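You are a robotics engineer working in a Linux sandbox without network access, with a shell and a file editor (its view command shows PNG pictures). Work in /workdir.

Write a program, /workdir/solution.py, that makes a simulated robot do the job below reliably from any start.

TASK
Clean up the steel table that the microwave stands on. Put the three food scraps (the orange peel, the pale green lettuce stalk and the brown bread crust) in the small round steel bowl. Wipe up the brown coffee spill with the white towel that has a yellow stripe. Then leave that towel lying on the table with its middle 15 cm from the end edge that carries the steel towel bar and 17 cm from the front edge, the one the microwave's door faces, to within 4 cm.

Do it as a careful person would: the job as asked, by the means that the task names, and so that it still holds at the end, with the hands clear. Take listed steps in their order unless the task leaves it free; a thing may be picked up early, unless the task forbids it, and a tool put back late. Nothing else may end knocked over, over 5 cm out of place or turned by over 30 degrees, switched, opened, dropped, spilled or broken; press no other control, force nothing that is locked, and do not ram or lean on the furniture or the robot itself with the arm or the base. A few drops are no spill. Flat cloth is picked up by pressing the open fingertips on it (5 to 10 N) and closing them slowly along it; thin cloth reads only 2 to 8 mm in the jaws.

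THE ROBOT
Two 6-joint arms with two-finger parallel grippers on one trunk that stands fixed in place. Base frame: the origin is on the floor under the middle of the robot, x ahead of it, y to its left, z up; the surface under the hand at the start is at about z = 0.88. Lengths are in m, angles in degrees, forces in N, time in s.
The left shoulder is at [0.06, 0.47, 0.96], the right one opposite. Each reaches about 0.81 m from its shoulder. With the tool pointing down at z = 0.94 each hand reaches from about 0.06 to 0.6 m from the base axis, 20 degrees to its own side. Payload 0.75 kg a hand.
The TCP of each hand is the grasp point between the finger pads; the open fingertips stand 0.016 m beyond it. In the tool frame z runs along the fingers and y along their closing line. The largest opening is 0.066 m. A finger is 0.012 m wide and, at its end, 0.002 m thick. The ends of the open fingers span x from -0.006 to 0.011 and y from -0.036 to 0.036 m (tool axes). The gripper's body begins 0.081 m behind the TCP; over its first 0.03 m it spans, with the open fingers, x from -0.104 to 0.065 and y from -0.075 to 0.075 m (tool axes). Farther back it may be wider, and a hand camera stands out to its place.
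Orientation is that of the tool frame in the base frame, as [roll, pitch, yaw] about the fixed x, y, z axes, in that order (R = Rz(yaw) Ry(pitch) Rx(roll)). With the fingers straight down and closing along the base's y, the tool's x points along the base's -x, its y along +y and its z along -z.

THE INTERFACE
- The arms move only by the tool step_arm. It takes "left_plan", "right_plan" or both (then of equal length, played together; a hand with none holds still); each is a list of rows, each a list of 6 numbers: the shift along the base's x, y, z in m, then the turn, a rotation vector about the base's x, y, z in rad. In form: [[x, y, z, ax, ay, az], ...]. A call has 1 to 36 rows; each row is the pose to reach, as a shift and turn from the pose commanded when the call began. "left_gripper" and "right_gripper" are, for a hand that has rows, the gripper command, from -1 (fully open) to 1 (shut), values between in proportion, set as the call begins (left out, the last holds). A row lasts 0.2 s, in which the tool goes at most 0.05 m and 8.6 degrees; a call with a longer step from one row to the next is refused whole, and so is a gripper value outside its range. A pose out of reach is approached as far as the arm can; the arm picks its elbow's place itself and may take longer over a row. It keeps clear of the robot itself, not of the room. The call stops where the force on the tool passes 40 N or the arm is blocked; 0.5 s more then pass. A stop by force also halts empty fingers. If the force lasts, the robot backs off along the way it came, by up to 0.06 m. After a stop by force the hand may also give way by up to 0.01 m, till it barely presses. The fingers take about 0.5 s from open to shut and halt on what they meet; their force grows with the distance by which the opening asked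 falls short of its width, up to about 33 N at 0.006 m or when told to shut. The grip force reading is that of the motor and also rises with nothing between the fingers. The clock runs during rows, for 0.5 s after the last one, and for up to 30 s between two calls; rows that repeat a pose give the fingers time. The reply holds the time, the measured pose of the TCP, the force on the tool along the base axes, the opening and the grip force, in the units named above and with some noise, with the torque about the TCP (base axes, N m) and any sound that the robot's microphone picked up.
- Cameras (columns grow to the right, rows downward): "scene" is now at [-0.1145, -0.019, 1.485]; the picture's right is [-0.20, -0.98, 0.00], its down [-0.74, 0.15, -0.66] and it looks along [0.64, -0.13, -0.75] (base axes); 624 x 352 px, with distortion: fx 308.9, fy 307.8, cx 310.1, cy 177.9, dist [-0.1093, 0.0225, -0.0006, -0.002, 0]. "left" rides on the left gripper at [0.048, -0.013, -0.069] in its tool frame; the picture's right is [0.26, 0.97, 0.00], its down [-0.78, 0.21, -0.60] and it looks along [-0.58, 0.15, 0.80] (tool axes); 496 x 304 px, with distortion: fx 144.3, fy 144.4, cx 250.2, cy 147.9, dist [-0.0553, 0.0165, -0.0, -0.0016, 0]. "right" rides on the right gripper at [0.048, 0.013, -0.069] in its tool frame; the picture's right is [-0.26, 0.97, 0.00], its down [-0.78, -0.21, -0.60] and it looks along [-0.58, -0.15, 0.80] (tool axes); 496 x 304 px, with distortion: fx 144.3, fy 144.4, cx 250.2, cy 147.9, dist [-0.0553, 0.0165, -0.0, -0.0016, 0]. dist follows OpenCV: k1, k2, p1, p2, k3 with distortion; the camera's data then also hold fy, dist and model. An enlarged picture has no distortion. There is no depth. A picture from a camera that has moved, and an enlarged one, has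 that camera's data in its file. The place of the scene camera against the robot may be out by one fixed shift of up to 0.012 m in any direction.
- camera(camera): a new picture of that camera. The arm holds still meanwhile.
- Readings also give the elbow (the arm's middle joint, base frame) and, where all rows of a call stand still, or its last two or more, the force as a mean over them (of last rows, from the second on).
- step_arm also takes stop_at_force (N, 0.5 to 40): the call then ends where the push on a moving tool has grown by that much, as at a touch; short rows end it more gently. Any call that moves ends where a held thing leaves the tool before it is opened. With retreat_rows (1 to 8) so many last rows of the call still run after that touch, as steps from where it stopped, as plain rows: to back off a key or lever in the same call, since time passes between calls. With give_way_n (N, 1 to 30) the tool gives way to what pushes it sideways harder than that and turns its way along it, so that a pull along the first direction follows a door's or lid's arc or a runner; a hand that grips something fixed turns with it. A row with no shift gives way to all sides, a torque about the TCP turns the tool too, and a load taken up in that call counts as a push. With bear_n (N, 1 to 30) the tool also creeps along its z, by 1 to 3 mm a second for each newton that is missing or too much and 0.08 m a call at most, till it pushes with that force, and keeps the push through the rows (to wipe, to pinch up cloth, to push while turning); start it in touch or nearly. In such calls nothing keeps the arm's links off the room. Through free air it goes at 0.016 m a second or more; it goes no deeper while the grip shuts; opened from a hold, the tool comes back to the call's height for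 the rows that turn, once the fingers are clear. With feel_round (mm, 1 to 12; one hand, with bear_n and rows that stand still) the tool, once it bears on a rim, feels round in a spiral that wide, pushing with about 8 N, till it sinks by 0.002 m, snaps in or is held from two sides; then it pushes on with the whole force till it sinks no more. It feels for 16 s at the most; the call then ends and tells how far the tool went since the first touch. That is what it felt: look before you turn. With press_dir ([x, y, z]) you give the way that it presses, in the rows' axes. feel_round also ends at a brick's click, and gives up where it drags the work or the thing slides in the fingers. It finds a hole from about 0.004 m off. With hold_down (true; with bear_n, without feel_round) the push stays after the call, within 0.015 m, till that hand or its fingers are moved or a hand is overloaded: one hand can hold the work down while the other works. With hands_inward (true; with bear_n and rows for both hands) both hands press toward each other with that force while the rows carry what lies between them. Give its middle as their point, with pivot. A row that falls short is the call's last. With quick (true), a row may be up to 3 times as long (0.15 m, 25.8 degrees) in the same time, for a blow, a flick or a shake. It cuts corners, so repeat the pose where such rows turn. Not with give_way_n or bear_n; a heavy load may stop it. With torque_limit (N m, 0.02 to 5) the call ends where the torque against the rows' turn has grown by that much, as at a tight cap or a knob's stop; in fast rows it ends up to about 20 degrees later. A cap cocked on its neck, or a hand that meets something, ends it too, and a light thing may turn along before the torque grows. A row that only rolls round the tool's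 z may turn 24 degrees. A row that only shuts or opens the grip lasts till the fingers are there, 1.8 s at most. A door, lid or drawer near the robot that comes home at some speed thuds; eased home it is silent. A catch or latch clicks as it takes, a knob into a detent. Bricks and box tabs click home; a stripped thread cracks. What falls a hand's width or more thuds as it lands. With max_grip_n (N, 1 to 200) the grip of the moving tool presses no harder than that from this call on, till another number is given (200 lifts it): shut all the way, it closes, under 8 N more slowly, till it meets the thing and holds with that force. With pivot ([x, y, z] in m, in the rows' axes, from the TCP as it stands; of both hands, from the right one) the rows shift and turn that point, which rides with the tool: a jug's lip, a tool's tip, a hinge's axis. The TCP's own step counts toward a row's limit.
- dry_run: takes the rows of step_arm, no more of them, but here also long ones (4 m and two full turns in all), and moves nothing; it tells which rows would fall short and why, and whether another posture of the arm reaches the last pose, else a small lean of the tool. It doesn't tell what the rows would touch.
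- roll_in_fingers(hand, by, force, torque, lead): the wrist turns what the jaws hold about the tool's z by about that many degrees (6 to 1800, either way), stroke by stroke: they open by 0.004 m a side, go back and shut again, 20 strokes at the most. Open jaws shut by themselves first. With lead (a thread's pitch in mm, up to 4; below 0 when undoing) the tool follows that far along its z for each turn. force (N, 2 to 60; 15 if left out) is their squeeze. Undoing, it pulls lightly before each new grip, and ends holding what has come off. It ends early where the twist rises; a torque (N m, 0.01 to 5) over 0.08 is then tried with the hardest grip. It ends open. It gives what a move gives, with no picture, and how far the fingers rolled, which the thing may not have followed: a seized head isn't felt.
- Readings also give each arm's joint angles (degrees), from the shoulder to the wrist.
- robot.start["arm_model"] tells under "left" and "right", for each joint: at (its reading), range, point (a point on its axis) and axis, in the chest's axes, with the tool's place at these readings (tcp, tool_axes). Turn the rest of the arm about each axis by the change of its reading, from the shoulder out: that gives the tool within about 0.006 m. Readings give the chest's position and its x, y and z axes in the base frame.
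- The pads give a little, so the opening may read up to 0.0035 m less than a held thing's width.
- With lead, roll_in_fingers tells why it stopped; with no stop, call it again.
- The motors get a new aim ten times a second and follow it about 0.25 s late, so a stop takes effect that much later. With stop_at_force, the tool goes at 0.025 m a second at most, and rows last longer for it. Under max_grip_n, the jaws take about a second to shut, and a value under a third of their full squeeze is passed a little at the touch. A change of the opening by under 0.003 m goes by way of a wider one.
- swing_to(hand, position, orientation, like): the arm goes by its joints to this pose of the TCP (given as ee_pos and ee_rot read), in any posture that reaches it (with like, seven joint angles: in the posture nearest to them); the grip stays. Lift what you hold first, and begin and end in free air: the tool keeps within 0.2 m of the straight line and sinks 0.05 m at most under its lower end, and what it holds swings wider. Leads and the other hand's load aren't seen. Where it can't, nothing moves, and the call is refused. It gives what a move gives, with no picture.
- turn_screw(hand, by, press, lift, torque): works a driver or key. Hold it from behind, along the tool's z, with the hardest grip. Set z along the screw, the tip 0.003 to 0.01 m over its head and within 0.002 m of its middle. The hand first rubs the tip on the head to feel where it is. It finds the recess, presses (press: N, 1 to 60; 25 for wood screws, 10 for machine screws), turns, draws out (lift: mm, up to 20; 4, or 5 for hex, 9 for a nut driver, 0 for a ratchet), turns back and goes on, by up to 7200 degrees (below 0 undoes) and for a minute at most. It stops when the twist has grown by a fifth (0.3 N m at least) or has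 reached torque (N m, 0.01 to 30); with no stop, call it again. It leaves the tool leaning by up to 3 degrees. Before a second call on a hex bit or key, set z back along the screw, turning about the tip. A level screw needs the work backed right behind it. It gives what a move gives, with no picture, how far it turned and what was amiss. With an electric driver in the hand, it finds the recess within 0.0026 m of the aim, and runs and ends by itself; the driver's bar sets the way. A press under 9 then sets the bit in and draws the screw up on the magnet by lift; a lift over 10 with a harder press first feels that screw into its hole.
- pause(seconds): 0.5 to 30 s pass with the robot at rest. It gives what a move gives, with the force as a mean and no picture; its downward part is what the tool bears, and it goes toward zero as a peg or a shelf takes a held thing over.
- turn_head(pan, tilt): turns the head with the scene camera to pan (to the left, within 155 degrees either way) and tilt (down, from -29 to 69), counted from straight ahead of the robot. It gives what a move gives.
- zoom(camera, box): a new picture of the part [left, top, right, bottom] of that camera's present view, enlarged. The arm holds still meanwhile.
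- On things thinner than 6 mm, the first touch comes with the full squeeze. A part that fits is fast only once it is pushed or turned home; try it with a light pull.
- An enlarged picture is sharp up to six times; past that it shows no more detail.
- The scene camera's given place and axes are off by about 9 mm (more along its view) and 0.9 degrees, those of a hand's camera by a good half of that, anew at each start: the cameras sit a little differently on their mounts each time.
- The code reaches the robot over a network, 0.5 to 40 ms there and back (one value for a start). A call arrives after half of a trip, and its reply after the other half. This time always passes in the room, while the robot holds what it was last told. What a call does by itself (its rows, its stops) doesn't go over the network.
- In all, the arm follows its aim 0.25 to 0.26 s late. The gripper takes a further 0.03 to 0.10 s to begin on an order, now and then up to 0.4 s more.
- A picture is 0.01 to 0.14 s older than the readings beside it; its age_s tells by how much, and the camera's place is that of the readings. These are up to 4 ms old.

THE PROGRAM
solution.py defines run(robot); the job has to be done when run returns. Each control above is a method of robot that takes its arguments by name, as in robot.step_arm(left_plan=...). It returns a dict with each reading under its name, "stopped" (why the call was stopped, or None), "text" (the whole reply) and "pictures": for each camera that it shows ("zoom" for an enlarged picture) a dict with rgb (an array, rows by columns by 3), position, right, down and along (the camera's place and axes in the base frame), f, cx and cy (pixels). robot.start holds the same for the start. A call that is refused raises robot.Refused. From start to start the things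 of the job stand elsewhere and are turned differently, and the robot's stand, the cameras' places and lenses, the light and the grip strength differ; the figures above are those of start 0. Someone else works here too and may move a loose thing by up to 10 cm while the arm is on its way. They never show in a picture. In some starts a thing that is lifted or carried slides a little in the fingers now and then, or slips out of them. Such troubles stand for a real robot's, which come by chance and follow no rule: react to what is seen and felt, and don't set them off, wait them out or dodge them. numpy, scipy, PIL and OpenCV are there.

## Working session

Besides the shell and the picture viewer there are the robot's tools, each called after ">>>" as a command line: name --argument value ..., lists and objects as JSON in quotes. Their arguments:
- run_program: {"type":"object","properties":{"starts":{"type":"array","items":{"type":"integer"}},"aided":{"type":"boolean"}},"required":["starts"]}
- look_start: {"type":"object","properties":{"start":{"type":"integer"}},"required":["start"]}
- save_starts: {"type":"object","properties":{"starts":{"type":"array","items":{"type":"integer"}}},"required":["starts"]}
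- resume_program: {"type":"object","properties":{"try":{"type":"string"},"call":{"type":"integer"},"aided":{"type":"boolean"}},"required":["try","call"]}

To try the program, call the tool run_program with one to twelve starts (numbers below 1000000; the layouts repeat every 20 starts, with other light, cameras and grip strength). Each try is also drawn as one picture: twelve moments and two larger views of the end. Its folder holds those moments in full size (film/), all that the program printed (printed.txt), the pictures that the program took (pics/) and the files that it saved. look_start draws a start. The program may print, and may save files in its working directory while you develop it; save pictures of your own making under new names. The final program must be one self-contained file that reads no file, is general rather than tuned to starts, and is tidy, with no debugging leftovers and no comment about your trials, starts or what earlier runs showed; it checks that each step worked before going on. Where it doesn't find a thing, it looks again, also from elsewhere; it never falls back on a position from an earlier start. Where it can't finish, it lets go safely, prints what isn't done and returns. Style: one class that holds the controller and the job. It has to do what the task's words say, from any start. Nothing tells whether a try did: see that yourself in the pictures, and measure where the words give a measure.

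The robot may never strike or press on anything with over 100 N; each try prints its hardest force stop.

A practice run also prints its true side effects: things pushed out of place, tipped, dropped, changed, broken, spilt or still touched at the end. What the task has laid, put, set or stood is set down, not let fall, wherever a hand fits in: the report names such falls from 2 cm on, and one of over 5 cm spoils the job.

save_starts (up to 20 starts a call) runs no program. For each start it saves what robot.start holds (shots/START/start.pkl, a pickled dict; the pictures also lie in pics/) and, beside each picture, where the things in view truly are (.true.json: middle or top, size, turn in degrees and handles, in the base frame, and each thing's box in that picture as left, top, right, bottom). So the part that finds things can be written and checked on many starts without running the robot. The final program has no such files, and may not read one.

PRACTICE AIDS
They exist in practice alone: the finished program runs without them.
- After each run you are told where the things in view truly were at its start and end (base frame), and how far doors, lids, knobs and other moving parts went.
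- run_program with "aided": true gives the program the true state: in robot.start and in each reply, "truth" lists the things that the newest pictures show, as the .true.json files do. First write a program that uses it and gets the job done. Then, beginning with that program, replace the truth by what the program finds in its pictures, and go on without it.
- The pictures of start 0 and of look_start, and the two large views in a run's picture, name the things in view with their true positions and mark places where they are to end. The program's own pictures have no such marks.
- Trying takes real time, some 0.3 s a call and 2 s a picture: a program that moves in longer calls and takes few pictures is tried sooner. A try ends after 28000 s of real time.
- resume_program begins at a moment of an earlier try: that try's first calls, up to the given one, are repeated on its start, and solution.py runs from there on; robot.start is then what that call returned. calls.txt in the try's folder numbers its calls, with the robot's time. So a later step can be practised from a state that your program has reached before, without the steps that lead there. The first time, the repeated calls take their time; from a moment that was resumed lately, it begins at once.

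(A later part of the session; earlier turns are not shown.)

View /workdir/view/a.png

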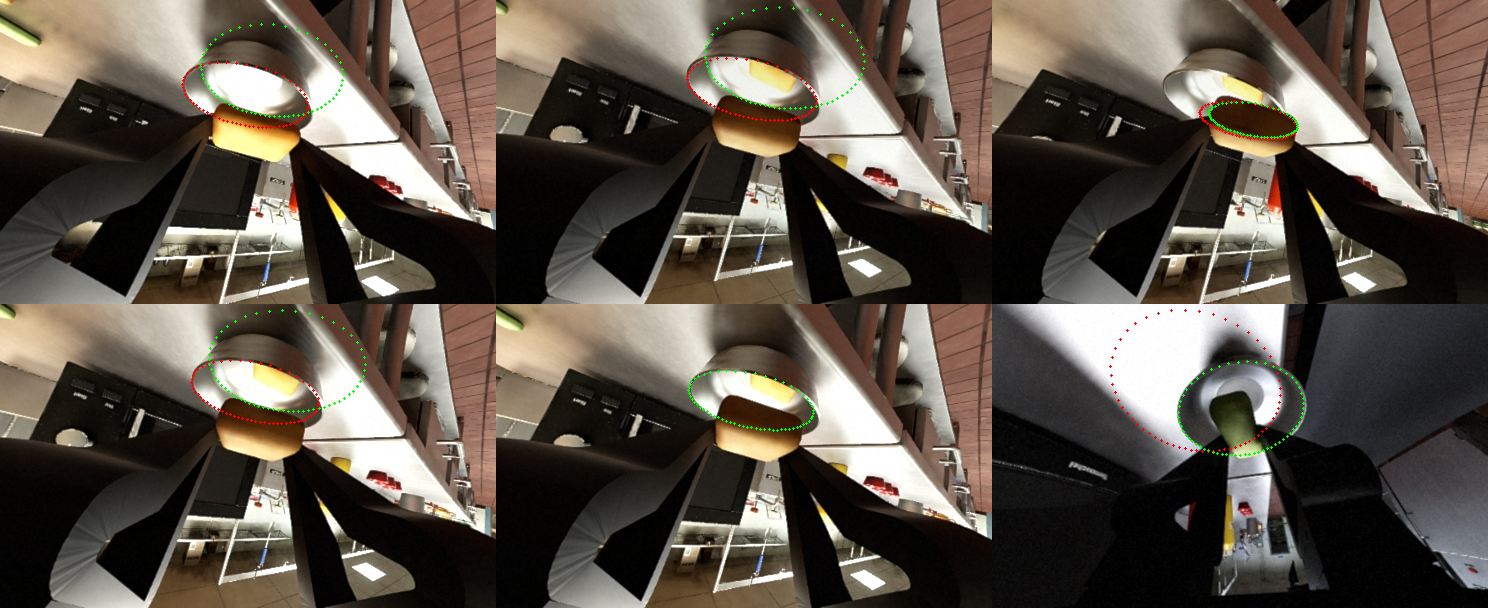

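```bash
cd /workdir && ls dev && wc -l dev/p*.py && cat dev/p0_head.py dev/p1_vision.py
```

```text
an_play.py
base.py
build.sh
col.py
debug_tail.py
grid.py
log.sh
montage.py
p0_head.py
p1_vision.py
p2_plan.py
p3_motion.py
p4_look.py
p5_scraps.py
p7_job.py
rect.py
t2.py
test_bowl.py
test_hand.py
test_plan.py
test_scene.py
truth.py
util.py
x_play.py
   62 dev/p0_head.py
  280 dev/p1_vision.py
  227 dev/p2_plan.py
  150 dev/p3_motion.py
  105 dev/p4_look.py
  131 dev/p5_scraps.py
   15 dev/p7_job.py
  970 total
"""Clean the microwave's table: scraps into the bowl, wipe up the spill, lay the towel down."""
import itertools

import cv2
import numpy as np
from scipy.spatial.transform import Rotation

# Places on the table are (u, v): u from the end edge with the towel bar, v from the front edge.
# A hand's pose is (x, y, z, heading, lean): the fingers lean toward the heading, in degrees,
# and close across it.
TABLE_Z = 0.88
TABLE_SIZE = (0.84, 0.76)
TOWEL_GOAL = np.array([0.15, 0.17])
TOWEL_SIZE = np.array([0.18, 0.152])
STRIPE_TO_MIDDLE = 0.069
BOWL_RADIUS, BOWL_HEIGHT = 0.069, 0.051
SCRAP_COUNT, SCRAP_HEIGHT = 3, 0.016
DISPLAY_Z = 1.11
# Body, handle and dial of the microwave: corners (u, v, z) of boxes, from its display.
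MICROWAVE = np.array([[[-0.052, 0.0, 0.0], [0.44, 0.4, 1.18]],
                      [[0.074, -0.046, 0.94], [0.094, 0.0, 1.125]],
                      [[-0.022, -0.02, 1.015], [0.022, 0.0, 1.06]]])

HANDS = ("left", "right")
UPPER_ARM, FOREARM, WRIST_TO_TCP = 0.306, 0.3, 0.2
FULL_OPENING = 0.066
UP = np.array([0.0, 0.0, 1.0, 0.0, 0.0])
CARRY_Z, PARK_Z, PARK_RADIUS = 0.975, 1.17, 0.25
# Balls (x, y, z, radius) in tool axes that fill one shut finger and the gripper's body.
FINGER = np.array([[-0.004, 0.002, 0.014, 0.002], [0.009, 0.002, 0.014, 0.002],
                   [-0.003, 0.004, 0.0, 0.004], [0.007, 0.004, 0.0, 0.004],
                   [0.002, 0.008, -0.018, 0.008], [0.002, 0.011, -0.038, 0.011],
                   [0.002, 0.015, -0.06, 0.015]])
BODY = np.array([[x, y, -0.098, 0.019] for x in (-0.017, 0.017) for y in (-0.058, -0.02, 0.02, 0.058)]
                + [[0.054, 0.0, -0.078, 0.014], [-0.087, 0.0, -0.115, 0.03], [-0.05, 0.0, -0.13, 0.03],
                   [0.0, 0.0, -0.145, 0.04], [0.0, 0.0, -0.2, 0.04]])
CAMERA_BALL = 8


class Trouble(Exception):
    """A step did not work."""


class TableCleaner:
    """Sees, plans, moves and does the job."""

    def __init__(self, robot):
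        self.robot = robot
        self.readings = robot.start
        chest = np.array(robot.start["chest position"])
        self.shoulder = {hand: chest + robot.start["arm_model"][hand]["point"][1] for hand in HANDS}
        self.opening = dict.fromkeys(HANDS, FULL_OPENING)
        self.load = dict.fromkeys(HANDS)
        self.parked = dict.fromkeys(HANDS, False)
        self.lead = dict.fromkeys(HANDS, 0.0)
        self.trend = {hand: np.zeros(2) for hand in HANDS}
        self.corner = self.axes = self.microwave = self.view = None
        self.bowl = self.towel = self.spill = None
        self.scraps, self.failed_grasps = [], []
        self.scene_shift, self.aligned = np.zeros(2), False
        self.delivered = 0

    # ------------------------------------------------------------------ picture geometry

    @staticmethod
    def unit(degrees):
        angle = np.radians(degrees)
        return np.stack([np.cos(angle), np.sin(angle)], axis=-1)

    @staticmethod
    def bearing(vector):
        return np.degrees(np.arctan2(vector[..., 1], vector[..., 0]))

    @staticmethod
    def wrap(degrees, period=360):
        return (degrees + period / 2) % period - period / 2

    @staticmethod
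    def at_height(xy, z):
        xy = np.asarray(xy, float)
        return np.concatenate([xy, np.broadcast_to(z, xy.shape[:-1])[..., None]], axis=-1)

    def to_base(self, uv):
        return self.corner + np.asarray(uv) @ self.axes

    def to_table(self, xy):
        return (np.asarray(xy)[..., :2] - self.corner) @ self.axes.T

    def on_table(self, xy, margin=0.0):
        uv = self.to_table(xy)
        return np.all((uv > margin) & (uv < np.array(TABLE_SIZE) - margin), axis=-1)

    @staticmethod
    def project(pic, points):
        """Pixels of points; those that the lens cannot see land far outside the picture."""
        d = points - pic["position"]
        depth = np.maximum(d @ pic["along"], 1e-3)
        x, y = d @ pic["right"] / depth, d @ pic["down"] / depth
        r2 = x * x + y * y
        k1, k2, p1, p2 = pic.get("dist", np.zeros(5))[:4]
        k = 1 + k1 * r2 + k2 * r2 * r2
        px = np.stack([pic["f"] * (x * k + 2 * p1 * x * y + p2 * (r2 + 2 * x * x)) + pic["cx"],
                       pic.get("fy", pic["f"]) * (y * k + p1 * (r2 + 2 * y * y) + 2 * p2 * x * y)
                       + pic["cy"]], axis=-1)
        return np.clip(px, -2e4, 2e4)

    @staticmethod
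    def rays(pic, pixels):
        lens = np.array([[pic["f"], 0, pic["cx"]], [0, pic.get("fy", pic["f"]), pic["cy"]], [0, 0, 1]])
        flat = cv2.undistortPoints(np.array(pixels, float).reshape(-1, 1, 2), lens,
                                   np.array(pic.get("dist", np.zeros(5)), float))[:, 0]
        return flat[:, :1] * pic["right"] + flat[:, 1:] * pic["down"] + pic["along"]

    def on_plane(self, pic, pixels, z):
        """Where the rays of pixels meet the level plane at z (far away if they never do)."""
        rays = self.rays(pic, pixels)
        reach = (z - pic["position"][2]) / np.minimum(rays[:, 2:], -1e-3)
        return pic["position"][:2] + rays[:, :2] * reach

    def sample(self, pic, image, xy, z):
        """The image's values at a grid of places on a level plane, and which of them it shows."""
        px = self.project(pic, self.at_height(xy, z)).astype(np.float32)
        height, width = image.shape[:2]
        seen = np.all((px > 1) & (px < [width - 2, height - 2]), axis=-1)
        return cv2.remap(image, px[..., 0], px[..., 1], cv2.INTER_LINEAR,
                         borderMode=cv2.BORDER_REPLICATE), seen

    @staticmethod
    def grid(first, second):
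        return np.stack(np.meshgrid(first, second), axis=-1)

    def outline_mask(self, pic, points):
        mask = np.zeros(pic["rgb"].shape[:2], np.uint8)
        hull = cv2.convexHull(self.project(pic, points).round().astype(np.int32))
        return cv2.fillConvexPoly(mask, hull, 1) > 0

    @staticmethod
    def smoothed(pic, sigma=0.8):
        return cv2.GaussianBlur(pic["rgb"].astype(np.float32), (0, 0), sigma)

    def balanced(self, pic):
        """Red, green and blue, with the colour cast taken out by way of the grey steel."""
        rgb = self.smoothed(pic)
        top, low = rgb.max(axis=2), rgb.min(axis=2)
        grey = (low > 0.7 * top) & (top > 70) & (top < 245)
        if grey.sum() > 500:
            cast = np.median(rgb[grey] / rgb[grey].mean(axis=1, keepdims=True), axis=0)
            rgb = rgb / np.clip(cast, 0.9, 1.1).astype(np.float32)
        return cv2.split(rgb)

    @staticmethod
    def blobs(mask, least):
        count, labels, stats, _ = cv2.connectedComponentsWithStats(mask.astype(np.uint8))
        return [labels == i for i in range(1, count) if stats[i, cv2.CC_STAT_AREA] >= least]

    @staticmethod
    def opened(mask):
        return cv2.morphologyEx(mask.astype(np.uint8), cv2.MORPH_OPEN, np.ones((3, 3))) > 0

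    @staticmethod
    def pixels_of(mask):
        return np.argwhere(mask)[:, ::-1].astype(float)

    def outline_on_plane(self, pic, mask, z):
        outlines = cv2.findContours(mask.astype(np.uint8), cv2.RETR_EXTERNAL, cv2.CHAIN_APPROX_NONE)[0]
        return self.on_plane(pic, max(outlines, key=len)[:, 0], z).astype(np.float32)

    # ------------------------------------------------------------------ table and microwave

    def find_displays(self, pic):
        """Rays to light blue digits on black within the robot's surroundings."""
        red, green, blue = cv2.split(self.smoothed(pic, 1.2))
        lit = (np.minimum(green, blue) - red > 18) & (green > 0.8 * blue) & (green > 70)
        found = []
        for blob in self.blobs(cv2.dilate(lit.astype(np.uint8), np.ones((7, 7))), 80):
            around = cv2.dilate(blob.astype(np.uint8), np.ones((7, 7))) > blob
            pixel = self.pixels_of(blob & lit).mean(axis=0)
            place = self.on_plane(pic, pixel, DISPLAY_Z)[0]
            if np.median(green[around]) < 60 and np.linalg.norm(place) < 1.5:
                found.append((place, self.rays(pic, pixel)[0]))
        return found

    def find_table(self, pic):
        """Fit the front and end edges of a bright top around the microwave's display."""
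        steel = np.log(self.smoothed(pic).min(axis=2) + 10)
        us, vs = np.arange(-0.75, 0.75, 0.01), np.arange(-0.65, 0.55, 0.01)
        corners = self.grid(us, vs)
        plausible = np.all(corners < -0.18, axis=-1)
        best = (0.85, None, None)
        for (anchor, _), turn in itertools.product(self.find_displays(pic), range(0, 360, 2)):
            axes = self.unit(np.array([turn + 90, turn]))
            if anchor @ axes[1] < 0.2:
                continue
            view, seen = self.sample(pic, steel, anchor + corners @ axes, TABLE_Z)
            across = np.clip(np.roll(view, -1, 1) - np.roll(view, 1, 1), -0.7, 0.7) * seen
            inward = np.clip(np.roll(view, -1, 0) - np.roll(view, 1, 0), -0.7, 0.7) * seen
            front = cv2.blur(inward, (70, 1), anchor=(0, 0))
            end = cv2.blur(across, (1, 55), anchor=(0, 0))
            top = cv2.blur(view, (70, 15), anchor=(0, 0))
            score = (front + end + 0.5 * np.minimum(top - 4.6, 0.2)) * plausible
            at = np.unravel_index(score.argmax(), score.shape)
            if score[at] > best[0]:
                best = (score[at], anchor + corners[at] @ axes, axes)
        if best[1] is not None:
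            self.corner, self.axes = best[1:]
        return best[1] is not None

    def refine_table(self, pic):
        """Lay both edges exactly on the step from the bright top to what lies around it."""
        steel = np.log(self.smoothed(pic).min(axis=2) + 10)
        offsets = np.arange(-0.03, 0.03, 0.001)
        strips = (self.grid(np.arange(0.03, 0.7, 0.005), offsets),
                  self.grid(np.arange(0.03, 0.45, 0.005), offsets)[..., ::-1])
        best = None
        for turn in self.bearing(self.axes[1]) + np.arange(-3, 3.1, 0.25):
            axes = self.unit(np.array([turn + 90, turn]))
            score, shift = 0, []
            for strip in strips:
                view, seen = self.sample(pic, steel, self.corner + strip @ axes, TABLE_Z)
                steps = (np.clip(view[6:] - view[:-6], -1, 1) * seen[3:-3]).mean(axis=1)
                score += steps.max()
                shift.append(offsets[3 + steps.argmax()])
            if best is None or score > best[0]:
                best = (score, self.corner + np.array(shift[::-1]) @ axes, axes)
        self.corner, self.axes = best[1:]

    def find_microwave(self, wide, close):
        """The (u, v) of the display on the microwave's front, from the front's black lower edge."""
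        displays = [d for d in self.find_displays(wide) if self.on_table(d[0])]
        if not displays:
            return None
        place, ray = displays[0]
        u, v = self.to_table(place)
        vs = np.arange(v - 0.05, v + 0.05, 0.001)
        strip = self.to_base(self.grid(np.arange(u, u + 0.35, 0.005), vs))
        view, seen = self.sample(close, np.log(self.smoothed(close).mean(axis=2) + 5), strip, TABLE_Z + 0.005)
        steps = (np.clip(view[:-10] - view[10:], -1, 1) * seen[5:-5]).mean(axis=1)
        front = vs[5 + steps.argmax()]
        along = self.axes @ ray[:2]
        return np.array([u + (front - v) * along[0] / along[1], front])

    # ------------------------------------------------------------------ loose things

    def find_bowl(self, pic, near, span):
        """The middle of the bowl's rim within span of a place, and how much of the rim shows."""
        step = 0.002
        count = int((span + BOWL_RADIUS) / step) + 4
        offsets = self.grid(*[np.arange(-count, count + 1) * step] * 2)
        size = int(BOWL_RADIUS / step) + 3
        spokes = offsets[count - size:count + size + 1, count - size:count + size + 1] @ [1, 1j]
        ring = np.exp(-((abs(spokes) - BOWL_RADIUS) / step) ** 2 / 2)
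        ring = ring / ring.sum() * np.exp(2j * np.angle(spokes))
        bright = np.log(self.smoothed(pic, 0.6).mean(axis=2) + 20)
        view, seen = self.sample(pic, bright, near + offsets, TABLE_Z + BOWL_HEIGHT)
        slope = cv2.Sobel(view, cv2.CV_64F, 1, 0) + 1j * cv2.Sobel(view, cv2.CV_64F, 0, 1)
        edges = slope ** 2 / (abs(slope) ** 2 + 0.3 ** 2) * seen
        score = cv2.filter2D(edges.real, -1, ring.real) + cv2.filter2D(edges.imag, -1, ring.imag)
        score *= (np.linalg.norm(offsets, axis=-1) < span) & self.on_table(near + offsets)
        at = np.unravel_index(score.argmax(), score.shape)
        return near + offsets[at], score[at]

    def bowl_mask(self, pic, bowl):
        circle = self.unit(np.arange(0, 360, 10))
        return self.outline_mask(pic, np.vstack([
            self.at_height(bowl + (BOWL_RADIUS + 0.003) * circle, TABLE_Z + BOWL_HEIGHT),
            self.at_height(bowl + 0.058 * circle, TABLE_Z + 0.02),
            self.at_height(bowl + 0.04 * circle, TABLE_Z)]))

    def food_colours(self, pic):
        """Masks of pale green and of orange to brown."""
        red, green, blue = self.balanced(pic)
        yellow = (green - blue) / (green + 15)
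        pale_green = (green > 0.97 * red) & (yellow > 0.17) & (green > 40)
        warm = ((yellow > 0.27) & (green <= 0.97 * red) & (green > 0.52 * red) & (red > 50)
                & (green - blue > 0.7 * (red - green)))
        return pale_green, warm

    def find_scraps(self, pic, hidden=False, z=TABLE_Z):
        """Scraps as rectangles around their lit tops, outside the hidden part of the picture."""
        red, green, blue = self.balanced(pic)
        hidden = np.broadcast_to(hidden, red.shape)
        cut = cv2.dilate(np.pad(hidden, 1, constant_values=True).astype(np.uint8), np.ones((5, 5)))[1:-1, 1:-1] > 0
        pale_green, warm = self.food_colours(pic)
        found = []
        for mask, shade in itertools.product((pale_green | warm, pale_green, warm), (0.62, 0.3, 0.8)):
            for blob in self.blobs(self.opened(mask & ~hidden), 40):
                top = self.opened(blob & (green > shade * np.percentile(green[blob], 75)))
                if top.sum() < 30:
                    continue
                outline = self.outline_on_plane(pic, top, z + SCRAP_HEIGHT - 0.003)
                middle, size, turn = cv2.minAreaRect(outline)
                stripe = np.median(blue[top] / (green[top] + 1)) < 0.27 and np.median(green[top] / red[top]) > 0.85
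                if (self.on_table(middle, -0.02) and not stripe and 0.01 < min(size) < 0.055
                        and 0.024 < max(size) < 0.075 and cv2.contourArea(outline) > 0.68 * size[0] * size[1]
                        and all(np.linalg.norm(other["xy"] - middle) > 0.022 for other in found)):
                    found.append({"xy": np.array(middle), "turn": turn + 90 * (size[1] > size[0]),
                                  "size": np.sort(size)[::-1] + 0.002, "whole": not (blob & cut).any(),
                                  "green": pale_green[top].mean() > 0.5})
        return found

    def find_towel(self, pic):
        """The towel's middle and turn, from its stripe and the side on which the cloth lies."""
        red, green, blue = self.balanced(pic)
        stripe = (blue < 0.36 * green) & (green > 0.76 * red) & (green < 1.1 * red) & (green > 70)
        best = None
        for blob in self.blobs(cv2.dilate(stripe.astype(np.uint8), np.ones((5, 5))), 60):
            places = self.on_plane(pic, self.pixels_of(blob & stripe), TABLE_Z + 0.007)
            middle = places.mean(axis=0)
            along, across = np.linalg.eigh(np.cov(places.T))[1].T[::-1]
            ends = np.percentile((places - middle) @ along, [0.5, 99.5])
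            length = ends[1] - ends[0]
            if self.on_table(middle, -0.02) and 0.08 < length < 0.3 and (best is None or length > best[0]):
                best = (length, middle + along * ends.mean(), along, across)
        if best is None:
            return None
        length, middle, along, across = best
        white = np.minimum(np.minimum(red, green), blue)

        def likeness(side):
            patch = self.grid(np.linspace(-0.06, 0.06, 15), np.linspace(0.025, 0.125, 15))
            places = middle + patch @ np.array([along, side * across])
            view, seen = self.sample(pic, white, places, TABLE_Z + 0.005)
            level = np.percentile(view * seen * self.on_table(places), [15, 85])
            known = self.towel is not None and side * across @ self.towel["inward"] > 0.5
            return 2 * level[0] - level[1] + 80 * known

        inward = max((1, -1), key=likeness) * across
        return {"xy": middle + STRIPE_TO_MIDDLE * inward, "turn": self.bearing(along), "inward": inward,
                "size": TOWEL_SIZE, "flat": length > 0.15}

    def find_spill(self, pic):
        """The outline of the largest dark brown patch on the table."""
        red, green, blue = self.balanced(pic)
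        brown = (blue < 0.3 * red - 1) & (green < 0.6 * red) & (red > 12)
        best = (0.0006, None)
        for blob in self.blobs(self.opened(brown), 60):
            places = self.on_plane(pic, self.pixels_of(blob), TABLE_Z).astype(np.float32)
            outline = cv2.convexHull(places)[:, 0]
            area = cv2.contourArea(outline)
            if self.on_table(outline).all() and best[0] < area < 0.03:
                best = (area, outline.astype(float))
        return best[1]
```

```bash
cd /workdir && cat dev/p2_plan.py dev/p3_motion.py
```

```text
    # ------------------------------------------------------------------ the arm among the things

    def tool_axes(self, poses):
        """The tool's x, y and z axes as rows."""
        ahead, lean = self.unit(poses[..., 3]), np.radians(poses[..., 4:])
        return np.stack([np.concatenate([-ahead * np.cos(lean), -np.sin(lean)], axis=-1),
                         self.at_height(self.unit(poses[..., 3] + 90), 0.0),
                         np.concatenate([ahead * np.sin(lean), -np.cos(lean)], axis=-1)], axis=-2)

    def azimuth(self, hand, places):
        return self.bearing(places[..., :2] - self.shoulder[hand][:2])

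    def unwound(self, hand, poses):
        """The poses with their headings within half a turn of the arm's own direction."""
        poses, azimuth = np.array(poses, float), self.azimuth(hand, poses)
        poses[..., 3] = azimuth + self.wrap(poses[..., 3] - azimuth)
        return poses

    def posture(self, hand, poses):
        """The wrist's place from the shoulder, and the slopes of upper arm and forearm in rad."""
        wrist = poses[..., :3] - WRIST_TO_TCP * self.tool_axes(poses)[..., 2, :] - self.shoulder[hand]
        span = np.linalg.norm(wrist, axis=-1)
        slope = np.arcsin(wrist[..., 2] / span)
        upper, fore = (np.arccos(np.clip((near ** 2 + span ** 2 - far ** 2) / (2 * near * span), -1, 1))
                       for near, far in ((UPPER_ARM, FOREARM), (FOREARM, UPPER_ARM)))
        return wrist, slope + upper, slope - fore

    def spare_reach(self, hand, poses):
        """How much farther the arm could stretch; below zero where a joint would pass its range."""
        wrist, upper, fore = self.posture(hand, poses)
        forearm = self.at_height(self.unit(self.bearing(wrist)) * np.cos(fore)[..., None], np.sin(fore))
        pitch = np.degrees(np.arccos(np.clip(np.sum(forearm * self.tool_axes(poses)[..., 2, :], axis=-1), -1, 1)))
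        twist = self.wrap(poses[..., 3] - self.bearing(wrist))
        within = ((np.degrees(upper) > 10) & (pitch > 15) & (pitch < 121) & (abs(twist) < 125)
                  & (np.hypot(wrist[..., 0], wrist[..., 1]) > 0.17))
        return np.where(within, UPPER_ARM + FOREARM - 0.004 - np.linalg.norm(wrist, axis=-1), -1.0)

    def balls(self, poses, shape):
        """Middles and radii of balls that ride with the tool."""
        return poses[..., None, :3] + shape[:, :3] @ self.tool_axes(poses), shape[:, 3]

    @staticmethod
    def finger_shape(opening):
        finger = FINGER + [0, opening / 2, 0, 0]
        return np.vstack([finger, finger * [1, -1, 1, 1]])

    @staticmethod
    def body_shape(hand):
        body = BODY.copy()
        body[CAMERA_BALL, 1] = -0.015 if hand == "left" else 0.015
        return body

    @staticmethod
    def box_gap(points, radii, low, high):
        beyond = np.maximum(low - points, points - high)
        gap = np.linalg.norm(np.maximum(beyond, 0), axis=-1) + np.minimum(beyond.max(axis=-1), 0)
        return (gap - radii).min(axis=-1)

    def slab_gap(self, points, radii, thing, height):
        """The gap to a flat rectangular thing on the table."""
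        local = (points[..., :2] - thing["xy"]) @ self.unit(thing["turn"] + np.array([0, 90])).T
        half = thing["size"] / 2
        return self.box_gap(self.at_height(local, points[..., 2]), radii,
                            np.r_[-half, 0], np.r_[half, TABLE_Z + height])

    def bowl_gap(self, points, radii):
        """The gap to the bowl's wall, which curves up from a flat bottom."""
        curve = BOWL_HEIGHT - 0.003
        out = np.maximum(np.linalg.norm(points[..., :2] - self.bowl["xy"], axis=-1) - (BOWL_RADIUS - curve), 0)
        over = points[..., 2] - TABLE_Z - BOWL_HEIGHT
        return (np.where(over < 0, abs(np.hypot(out, over) - curve), np.hypot(out - curve, over)) - radii).min(axis=-1)

    def furniture_gap(self, points, radii):
        """The gap to the microwave and to whatever stands beyond the table's far end."""
        local = self.at_height(self.to_table(points), points[..., 2])
        beyond = np.array([[[TABLE_SIZE[0] + 0.05, 0.1, 0], [2, 1, 1.12]]])
        boxes = np.vstack([MICROWAVE + np.r_[self.microwave, 0], beyond])
        return np.min([self.box_gap(local, radii, *box) for box in boxes], axis=0)

    def gaps(self, hand, poses, opening, target=None):
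        """The hand's gaps to the furniture, the table top, the bowl and the low things but the target."""
        body = self.body_shape(hand)
        points, radii = self.balls(poses, np.vstack([body, self.finger_shape(opening)]))
        low = [self.slab_gap(points, radii, scrap, SCRAP_HEIGHT) for scrap in self.scraps if scrap is not target]
        if self.towel is not None and self.towel is not target:
            low.append(self.slab_gap(points, radii, self.towel, 0.008))
        free = np.ones(poses.shape[:-1])
        return {"furniture": self.furniture_gap(points, radii),
                "table": (points[..., :len(body), 2] - body[:, 3]).min(axis=-1) - TABLE_Z,
                "bowl": free if self.bowl is None else self.bowl_gap(points, radii),
                "low": np.min(low + [free], axis=0)}

    @staticmethod
    def shortfall(value, wanted, scale):
        return (np.maximum(wanted - value, 0) / scale) ** 2

    def risk(self, hand, poses, opening, target=None, bowl_room=0.02):
        """A cost that grows as room and reach run out, and is infinite where they have."""
        gaps, spare = self.gaps(hand, poses, opening, target), self.spare_reach(hand, poses)
        cost = (self.shortfall(gaps["furniture"], 0.03, 0.007) + self.shortfall(gaps["table"], 0.02, 0.008)
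                + self.shortfall(gaps["bowl"], bowl_room, 0.005) + self.shortfall(gaps["low"], 0.01, 0.004)
                + self.shortfall(spare, 0.025, 0.012))
        possible = (spare > 0) & (gaps["furniture"] > 0) & (gaps["table"] > 0.002) & (gaps["bowl"] > 0)
        return np.where(possible, cost, np.inf)

    # ------------------------------------------------------------------ planning

    @staticmethod
    def combinations(*choices):
        return [values.ravel() for values in np.meshgrid(*choices, indexing="ij")]

    def touching(self, xy, heading, lean):
        """Poses with the fingertips on the table on both sides of xy."""
        sin, cos = np.sin(np.radians(lean)), np.cos(np.radians(lean))
        return np.column_stack([xy - 0.011 * sin[:, None] * self.unit(heading),
                                TABLE_Z + 0.016 * cos + 0.011 * sin, heading, lean])

    def backed_off(self, poses, rise):
        """The poses raised, and drawn back as far as the fingers lean."""
        poses = poses + rise * UP
        poses[..., :2] -= rise * np.sin(np.radians(poses[..., 4:])) * self.unit(poses[..., 3])
        return poses

    def change(self, poses, earlier):
        """A cost for giving up an earlier plan."""
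        if earlier is None:
            return 0.0
        return (self.wrap(poses[:, 3] - earlier[3]) / 15) ** 2 + ((poses[:, 4] - earlier[4]) / 10) ** 2

    def plan_grasp(self, hand, scrap, earlier=None):
        """The best (cost, pose, opening) to take a scrap."""
        side, skew, lean, short = self.combinations([0, 90, 180, 270], np.arange(-35, 36, 5),
                                                    np.arange(0, 49, 4), [-0.008, 0, 0.005, 0.01, 0.015])
        heading = scrap["turn"] + side + skew
        length = np.where(side % 180 == 0, *scrap["size"])
        poses = self.touching(scrap["xy"] - short[:, None] * self.unit(scrap["turn"] + side), heading, lean)
        cost = ((skew / 14) ** 2 + (lean / 35) ** 2 + (short / length * 6) ** 2 + self.change(poses, earlier)
                + (self.wrap(heading - self.azimuth(hand, poses)) / 90) ** 2)
        for failed_hand, pose in self.failed_grasps:
            if failed_hand == hand and np.linalg.norm(pose[:2] - scrap["xy"]) < 0.04:
                cost += 3 * np.exp(-(self.wrap(heading - pose[3]) / 20) ** 2)
        usable = (self.spare_reach(hand, poses) > 0) & (short < 0.3 * length)
        poses, cost = poses[usable], cost[usable]
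        best = (np.inf, None, None)
        for opening in (FULL_OPENING, 0.058, 0.05, 0.043) if len(poses) else ():
            slack = self.slab_gap(*self.balls(poses, self.finger_shape(opening)), scrap, SCRAP_HEIGHT)
            stages = np.array([poses, poses + 0.025 * UP, self.backed_off(poses + 0.025 * UP, 0.04)])
            total = (cost + self.shortfall(slack, 0.014, 0.003) + np.where(slack > 0.004, 0, np.inf)
                     + self.risk(hand, stages, opening, scrap).max(axis=0))
            if total.min() < best[0]:
                best = (total.min(), self.unwound(hand, poses[total.argmin()]), opening)
        return best

    def load_shape(self, scrap, pose):
        """Balls in tool axes for a scrap gripped at this pose: its middle, then its corners."""
        corners = np.array([[0, 0], [1, 1], [1, -1], [-1, 1], [-1, -1]]) * (scrap["size"] - SCRAP_HEIGHT) / 2
        points = self.at_height(scrap["xy"] + corners @ self.unit(scrap["turn"] + np.array([0, 90])),
                                TABLE_Z + SCRAP_HEIGHT / 2)
        return np.column_stack([(points - pose[:3]) @ self.tool_axes(pose).T, np.full(5, SCRAP_HEIGHT / 2)])

    def plan_drop(self, hand, load, earlier=None):
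        """The best (cost, pose) to let go of a load low in the bowl, beside what lies there."""
        bowl = self.bowl["xy"]
        outward = self.unit(self.azimuth(hand, bowl) + np.array([0, 90]))
        twist, lean, far, aside = self.combinations(np.arange(-60, 61, 15), [0, 10, 20, 28, 35, 40, 44, 48, 52],
                                                    np.arange(-0.03, 0.011, 0.01), [-0.014, 0, 0.014])
        poses = np.column_stack([np.zeros((len(lean), 3)), self.azimuth(hand, bowl) + twist, lean])
        poses[:, :2] = bowl + np.column_stack([far, aside]) @ outward - self.balls(poses, load)[0][:, 0, :2]
        heights = np.arange(CARRY_Z, TABLE_Z + 0.02, -0.006)
        poses = poses + heights[:, None, None] * UP
        wanted = (0.014, -0.014, 0)[min(self.delivered, 2)]
        cost = ((far / 0.014) ** 2 + ((aside - wanted) / 0.014) ** 2 + (twist / 60) ** 2 + (lean / 40) ** 2
                + self.change(poses[0], earlier))
        usable = self.spare_reach(hand, poses[0]) > 0
        if not usable.any():
            return np.inf, None
        poses, cost = poses[:, usable], cost[usable]
        points, radii = self.balls(poses, load)
        risk = self.risk(hand, poses, 2 * abs(load[:, 1]).max() + SCRAP_HEIGHT + 0.01, bowl_room=0.011)
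        risk[self.bowl_gap(points, radii) < 0.002] = np.inf
        fall = points[..., 0, 2] - SCRAP_HEIGHT / 2 - TABLE_Z - 0.004
        total = cost + np.maximum.accumulate(risk) + np.where(fall < 0.045, (fall / 0.007) ** 2, np.inf)
        return total.min(), self.unwound(hand, poses[np.unravel_index(total.argmin(), total.shape)])

    def plan_relay(self, giver, taker, target=None):
        """The best (cost, pose) to set a scrap down on the table where the other hand can take it."""
        spots = self.to_base(self.grid(np.arange(0.06, 0.8, 0.025), np.arange(0.055, 0.3, 0.025)).reshape(-1, 2))
        headings, leans = np.arange(0, 360, 15), np.arange(0, 49, 8)
        index, heading, lean = self.combinations(np.arange(len(spots)), headings, leans)
        poses = self.touching(spots[index], heading, lean)
        costs = {}
        for hand in (giver, taker):
            cost = np.full(len(poses), np.inf)
            usable = self.spare_reach(hand, poses) > 0
            cost[usable] = self.risk(hand, poses[usable], FULL_OPENING, target, 0.03) + (lean[usable] / 35) ** 2
            costs[hand] = cost.reshape(len(spots), len(headings), len(leans))
        taking = costs[taker].min(axis=2, keepdims=True)
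        total = costs[giver] + np.minimum(taking, np.roll(taking, len(headings) // 2, axis=1))
        room = self.shortfall(self.to_table(spots)[:, 1], 0.1, 0.04)
        for thing, height in [(scrap, SCRAP_HEIGHT) for scrap in self.scraps] + [(self.towel, 0.008)]:
            if thing is not None and thing is not target:
                gap = self.slab_gap(self.at_height(spots, TABLE_Z)[:, None], 0.035, thing, height)
                room += self.shortfall(gap, 0.02, 0.005)
        total += room[:, None, None]
        return total.min(), self.unwound(giver, poses[total.argmin()])

    def plan_route(self, hand, start, goal, target=None):
        """Waypoints to the goal: straight, or round a corner where that leaves more room."""
        share, back, rise, lean = self.combinations([0.5, 0.1, 0.9], [0, 0.03, 0.07, 0.13], [0, 0.03, 0.08], [0, 1, 2])
        corners = start + share[:, None] * (goal - start) + rise[:, None] * UP
        corners[:, :2] -= back[:, None] * self.axes[1]
        corners[:, 4] = np.choose(lean, [corners[:, 4], start[4], goal[4]])
        steps = np.linspace(0, 1, 16)[:, None, None]
        ways = np.concatenate([start + steps * (corners - start), corners + steps * (goal - corners)])
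        gaps, spare = self.gaps(hand, ways, self.opening[hand], target), self.spare_reach(hand, ways)
        wanted = {"furniture": 0.04, "table": 0.02, "bowl": 0.02, "low": 0.02}
        cost = back / 0.05 + rise / 0.03 + 0.2 * (lean > 0) + 0.1 * (share != 0.5)
        cost += sum(self.shortfall(gaps[name], wanted[name], 0.004).mean(axis=0) for name in wanted)
        cost += 50 * (spare < -0.003).mean(axis=0)
        for name in ("furniture", "bowl"):
            cost[gaps[name].min(axis=0) < np.minimum(0.004, gaps[name][[0, -1]].min(axis=0) - 0.004)] = np.inf
        if self.load[hand] is not None:
            cost += 20 * (~self.on_table(ways, 0.04)).mean(axis=0)
        if np.isinf(cost.min()):
            raise Trouble("there is no free way for the hand")
        return [corners[cost.argmin()], goal]

    # ------------------------------------------------------------------ moving

    def reading(self, hand, name):
        return np.array(self.readings[f"{hand}_{name}"])

    def rotation(self, hand):
        return Rotation.from_euler("xyz", self.reading(hand, "ee_rot"), degrees=True)

    def pose(self, hand):
        _, across, fingers = self.rotation(hand).as_matrix().T
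        heading = self.bearing(across) - 90
        lean = np.degrees(np.arctan2(fingers[:2] @ self.unit(heading), -fingers[2]))
        return self.unwound(hand, np.r_[self.reading(hand, "ee_pos"), heading, lean])

    def play(self, hand, rows, **options):
        """Run rows in as many calls as it takes, and tell why they were stopped, if they were."""
        places, turns = rows[:, :3], Rotation.from_rotvec(rows[:, 3:])
        place, turn = np.zeros(3), Rotation.identity()
        for first in range(0, len(rows), 36):
            part = slice(first, first + 36)
            plan = np.column_stack([places[part] - place, (turns[part] * turn.inv()).as_rotvec()])
            self.readings = self.robot.step_arm(**{f"{hand}_plan": plan.tolist()}, **options)
            if self.readings["stopped"] or "bear_n" in options:
                self.lead[hand], self.trend[hand] = 0.0, np.zeros(2)
            if self.readings["stopped"]:
                return self.readings["stopped"]
            place, turn = places[part][-1], turns[part][-1]
        return None

    @staticmethod
    def in_steps(corners, stride):
        """Points along a line of corners, at most a stride and 6 degrees apart."""
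        points = [corners[0]]
        for start, end in zip(corners, corners[1:]):
            count = max(np.linalg.norm((end - start)[:3]) / stride, np.linalg.norm((end - start)[3:]) / 6, 1)
            points.extend(np.linspace(start, end, int(np.ceil(count)) + 1)[1:])
        return np.array(points)

    def rows_for(self, hand, poses):
        """Rows through the poses, led in height by what sag and friction in shoulder and elbow will cost."""
        _, upper, fore = self.posture(hand, poses)
        moves = np.degrees(np.diff([upper, fore - upper])).T
        radii = np.linalg.norm(poses[1:, :2] - self.shoulder[hand][:2], axis=1)
        before, leads = self.lead[hand], []
        for move, radius in zip(moves, radii):
            self.trend[hand] = np.clip(self.trend[hand] + move / 0.7, -1, 1)
            wanted = 0.05 * radius - 0.02 + self.trend[hand] @ [0.018 * radius, 0.003]
            limit = 0.012 if leads else 0.035
            self.lead[hand] += np.clip(wanted - self.lead[hand], -limit, limit)
            leads.append(self.lead[hand] - before)
        shifts = poses[:, :3] - poses[0, :3] + np.outer(leads[:1] + leads, UP[:3])
        return np.column_stack([shifts, np.zeros_like(shifts)])

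    def follow(self, hand, waypoints, stride=0.035):
        self.parked[hand] = False
        poses = self.in_steps([self.pose(hand), *waypoints], stride)
        rows = self.rows_for(hand, poses)
        turns = Rotation.from_matrix(self.tool_axes(poses).transpose(0, 2, 1)) * self.rotation(hand).inv()
        rows[:, 3:] = turns.as_rotvec()
        stopped = self.play(hand, rows)
        if stopped:
            raise Trouble(f"the {hand} hand was stopped ({stopped})")

    def shift(self, hand, by, stride=0.015, **options):
        """Move without turning."""
        here = self.pose(hand)
        rows = self.rows_for(hand, self.in_steps([here, here + np.r_[by, 0, 0]], stride))
        stopped = self.play(hand, rows, **options)
        if stopped and "stop_at_force" not in options:
            raise Trouble(f"the {hand} hand was stopped ({stopped})")
        return stopped

    def settle(self, hand, goal, tolerance=0.003):
        """Make up for what the soft joints fall short by; the height matters least."""
        for _ in range(4):
            error = goal[:3] - self.reading(hand, "ee_pos")
            if np.linalg.norm(error * [1, 1, 0.4]) < tolerance:
                return
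            self.shift(hand, error * min(1, 0.03 / np.linalg.norm(error)))
        if np.linalg.norm(goal[:3] - self.reading(hand, "ee_pos")) > 0.02:
            raise Trouble(f"the {hand} hand does not get to its place")

    def rest_pose(self, hand, azimuth):
        """Drawn in close to the shoulder and high, where the arm can swing freely."""
        return np.r_[self.shoulder[hand][:2] + PARK_RADIUS * self.unit(azimuth), PARK_Z, azimuth, 0]

    def swing(self, hand, start, end):
        return [self.rest_pose(hand, azimuth) for azimuth in np.linspace(start, end, int(abs(end - start) / 17) + 2)]

    def travel(self, hand, goal, target=None, tolerance=0.006):
        """Go to a pose over the table by a free way."""
        start, way = self.pose(hand), []
        if self.parked[hand]:
            way = self.swing(hand, self.azimuth(hand, start), self.azimuth(hand, goal))
            start = way[-1]
        self.follow(hand, way + self.plan_route(hand, start, goal, target), 0.035 if self.load[hand] is None else 0.025)
        self.settle(hand, goal, tolerance)

    def park(self, hand):
        """Draw the arm in and swing it outward, out of the scene camera's view."""
        if self.parked[hand]:
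            return
        here = self.pose(hand)
        way = self.swing(hand, self.azimuth(hand, here), 70 if hand == "left" else -70)
        if self.microwave is not None and here[2] < PARK_Z - 0.08:
            way = self.plan_route(hand, here, way[0]) + way[1:]
        self.follow(hand, way)
        self.parked[hand] = True

    def set_opening(self, hand, opening, rows=2, **options):
        self.opening[hand] = opening = float(np.clip(opening, 0, FULL_OPENING))
        options[f"{hand}_gripper"] = 1 - 2 * opening / FULL_OPENING
        return self.play(hand, np.zeros((rows, 6)), **options)

    def touch_down(self, hand, z):
        """Go down till the fingers bear lightly on something, which should be at about z."""
        if self.pose(hand)[2] > z + 0.024:
            self.shift(hand, [0, 0, z + 0.018 - self.pose(hand)[2]], 0.008)
        for _ in range(3):
            before = self.pose(hand)[2]
            rows = int(np.clip(before - z + 0.008, 0.012, 0.06) / 0.003)
            stopped = self.play(hand, np.zeros((rows, 6)), bear_n=2, press_dir=[0, 0, -1])
            if stopped:
                raise Trouble(f"the {hand} hand was stopped ({stopped})")
            if self.pose(hand)[2] < z - 0.015:
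                break
            if before - self.pose(hand)[2] < 0.003 or self.pose(hand)[2] < z - 0.002:
                return
        raise Trouble("the table was not felt under the fingers")

    def lower(self, hand, z):
        """Go down gently to z, or less far if something is touched; friction alone stops a move as it begins."""
        self.shift(hand, [0, 0, -0.014], 0.007)
        for force in (7, 9, 11):
            before = self.pose(hand)[2]
            if before < z + 0.003:
                return
            touched = self.shift(hand, [0, 0, z - before], 0.005, stop_at_force=force)
            if touched and before - self.pose(hand)[2] > 0.007:
                return

    def rise(self, hand, height):
        """Go straight up by about this much."""
        goal = self.pose(hand)[2] + height
        for _ in range(3):
            short = goal - self.pose(hand)[2]
            if short < 0.006:
                return
            self.shift(hand, [0, 0, short + 0.003])
```

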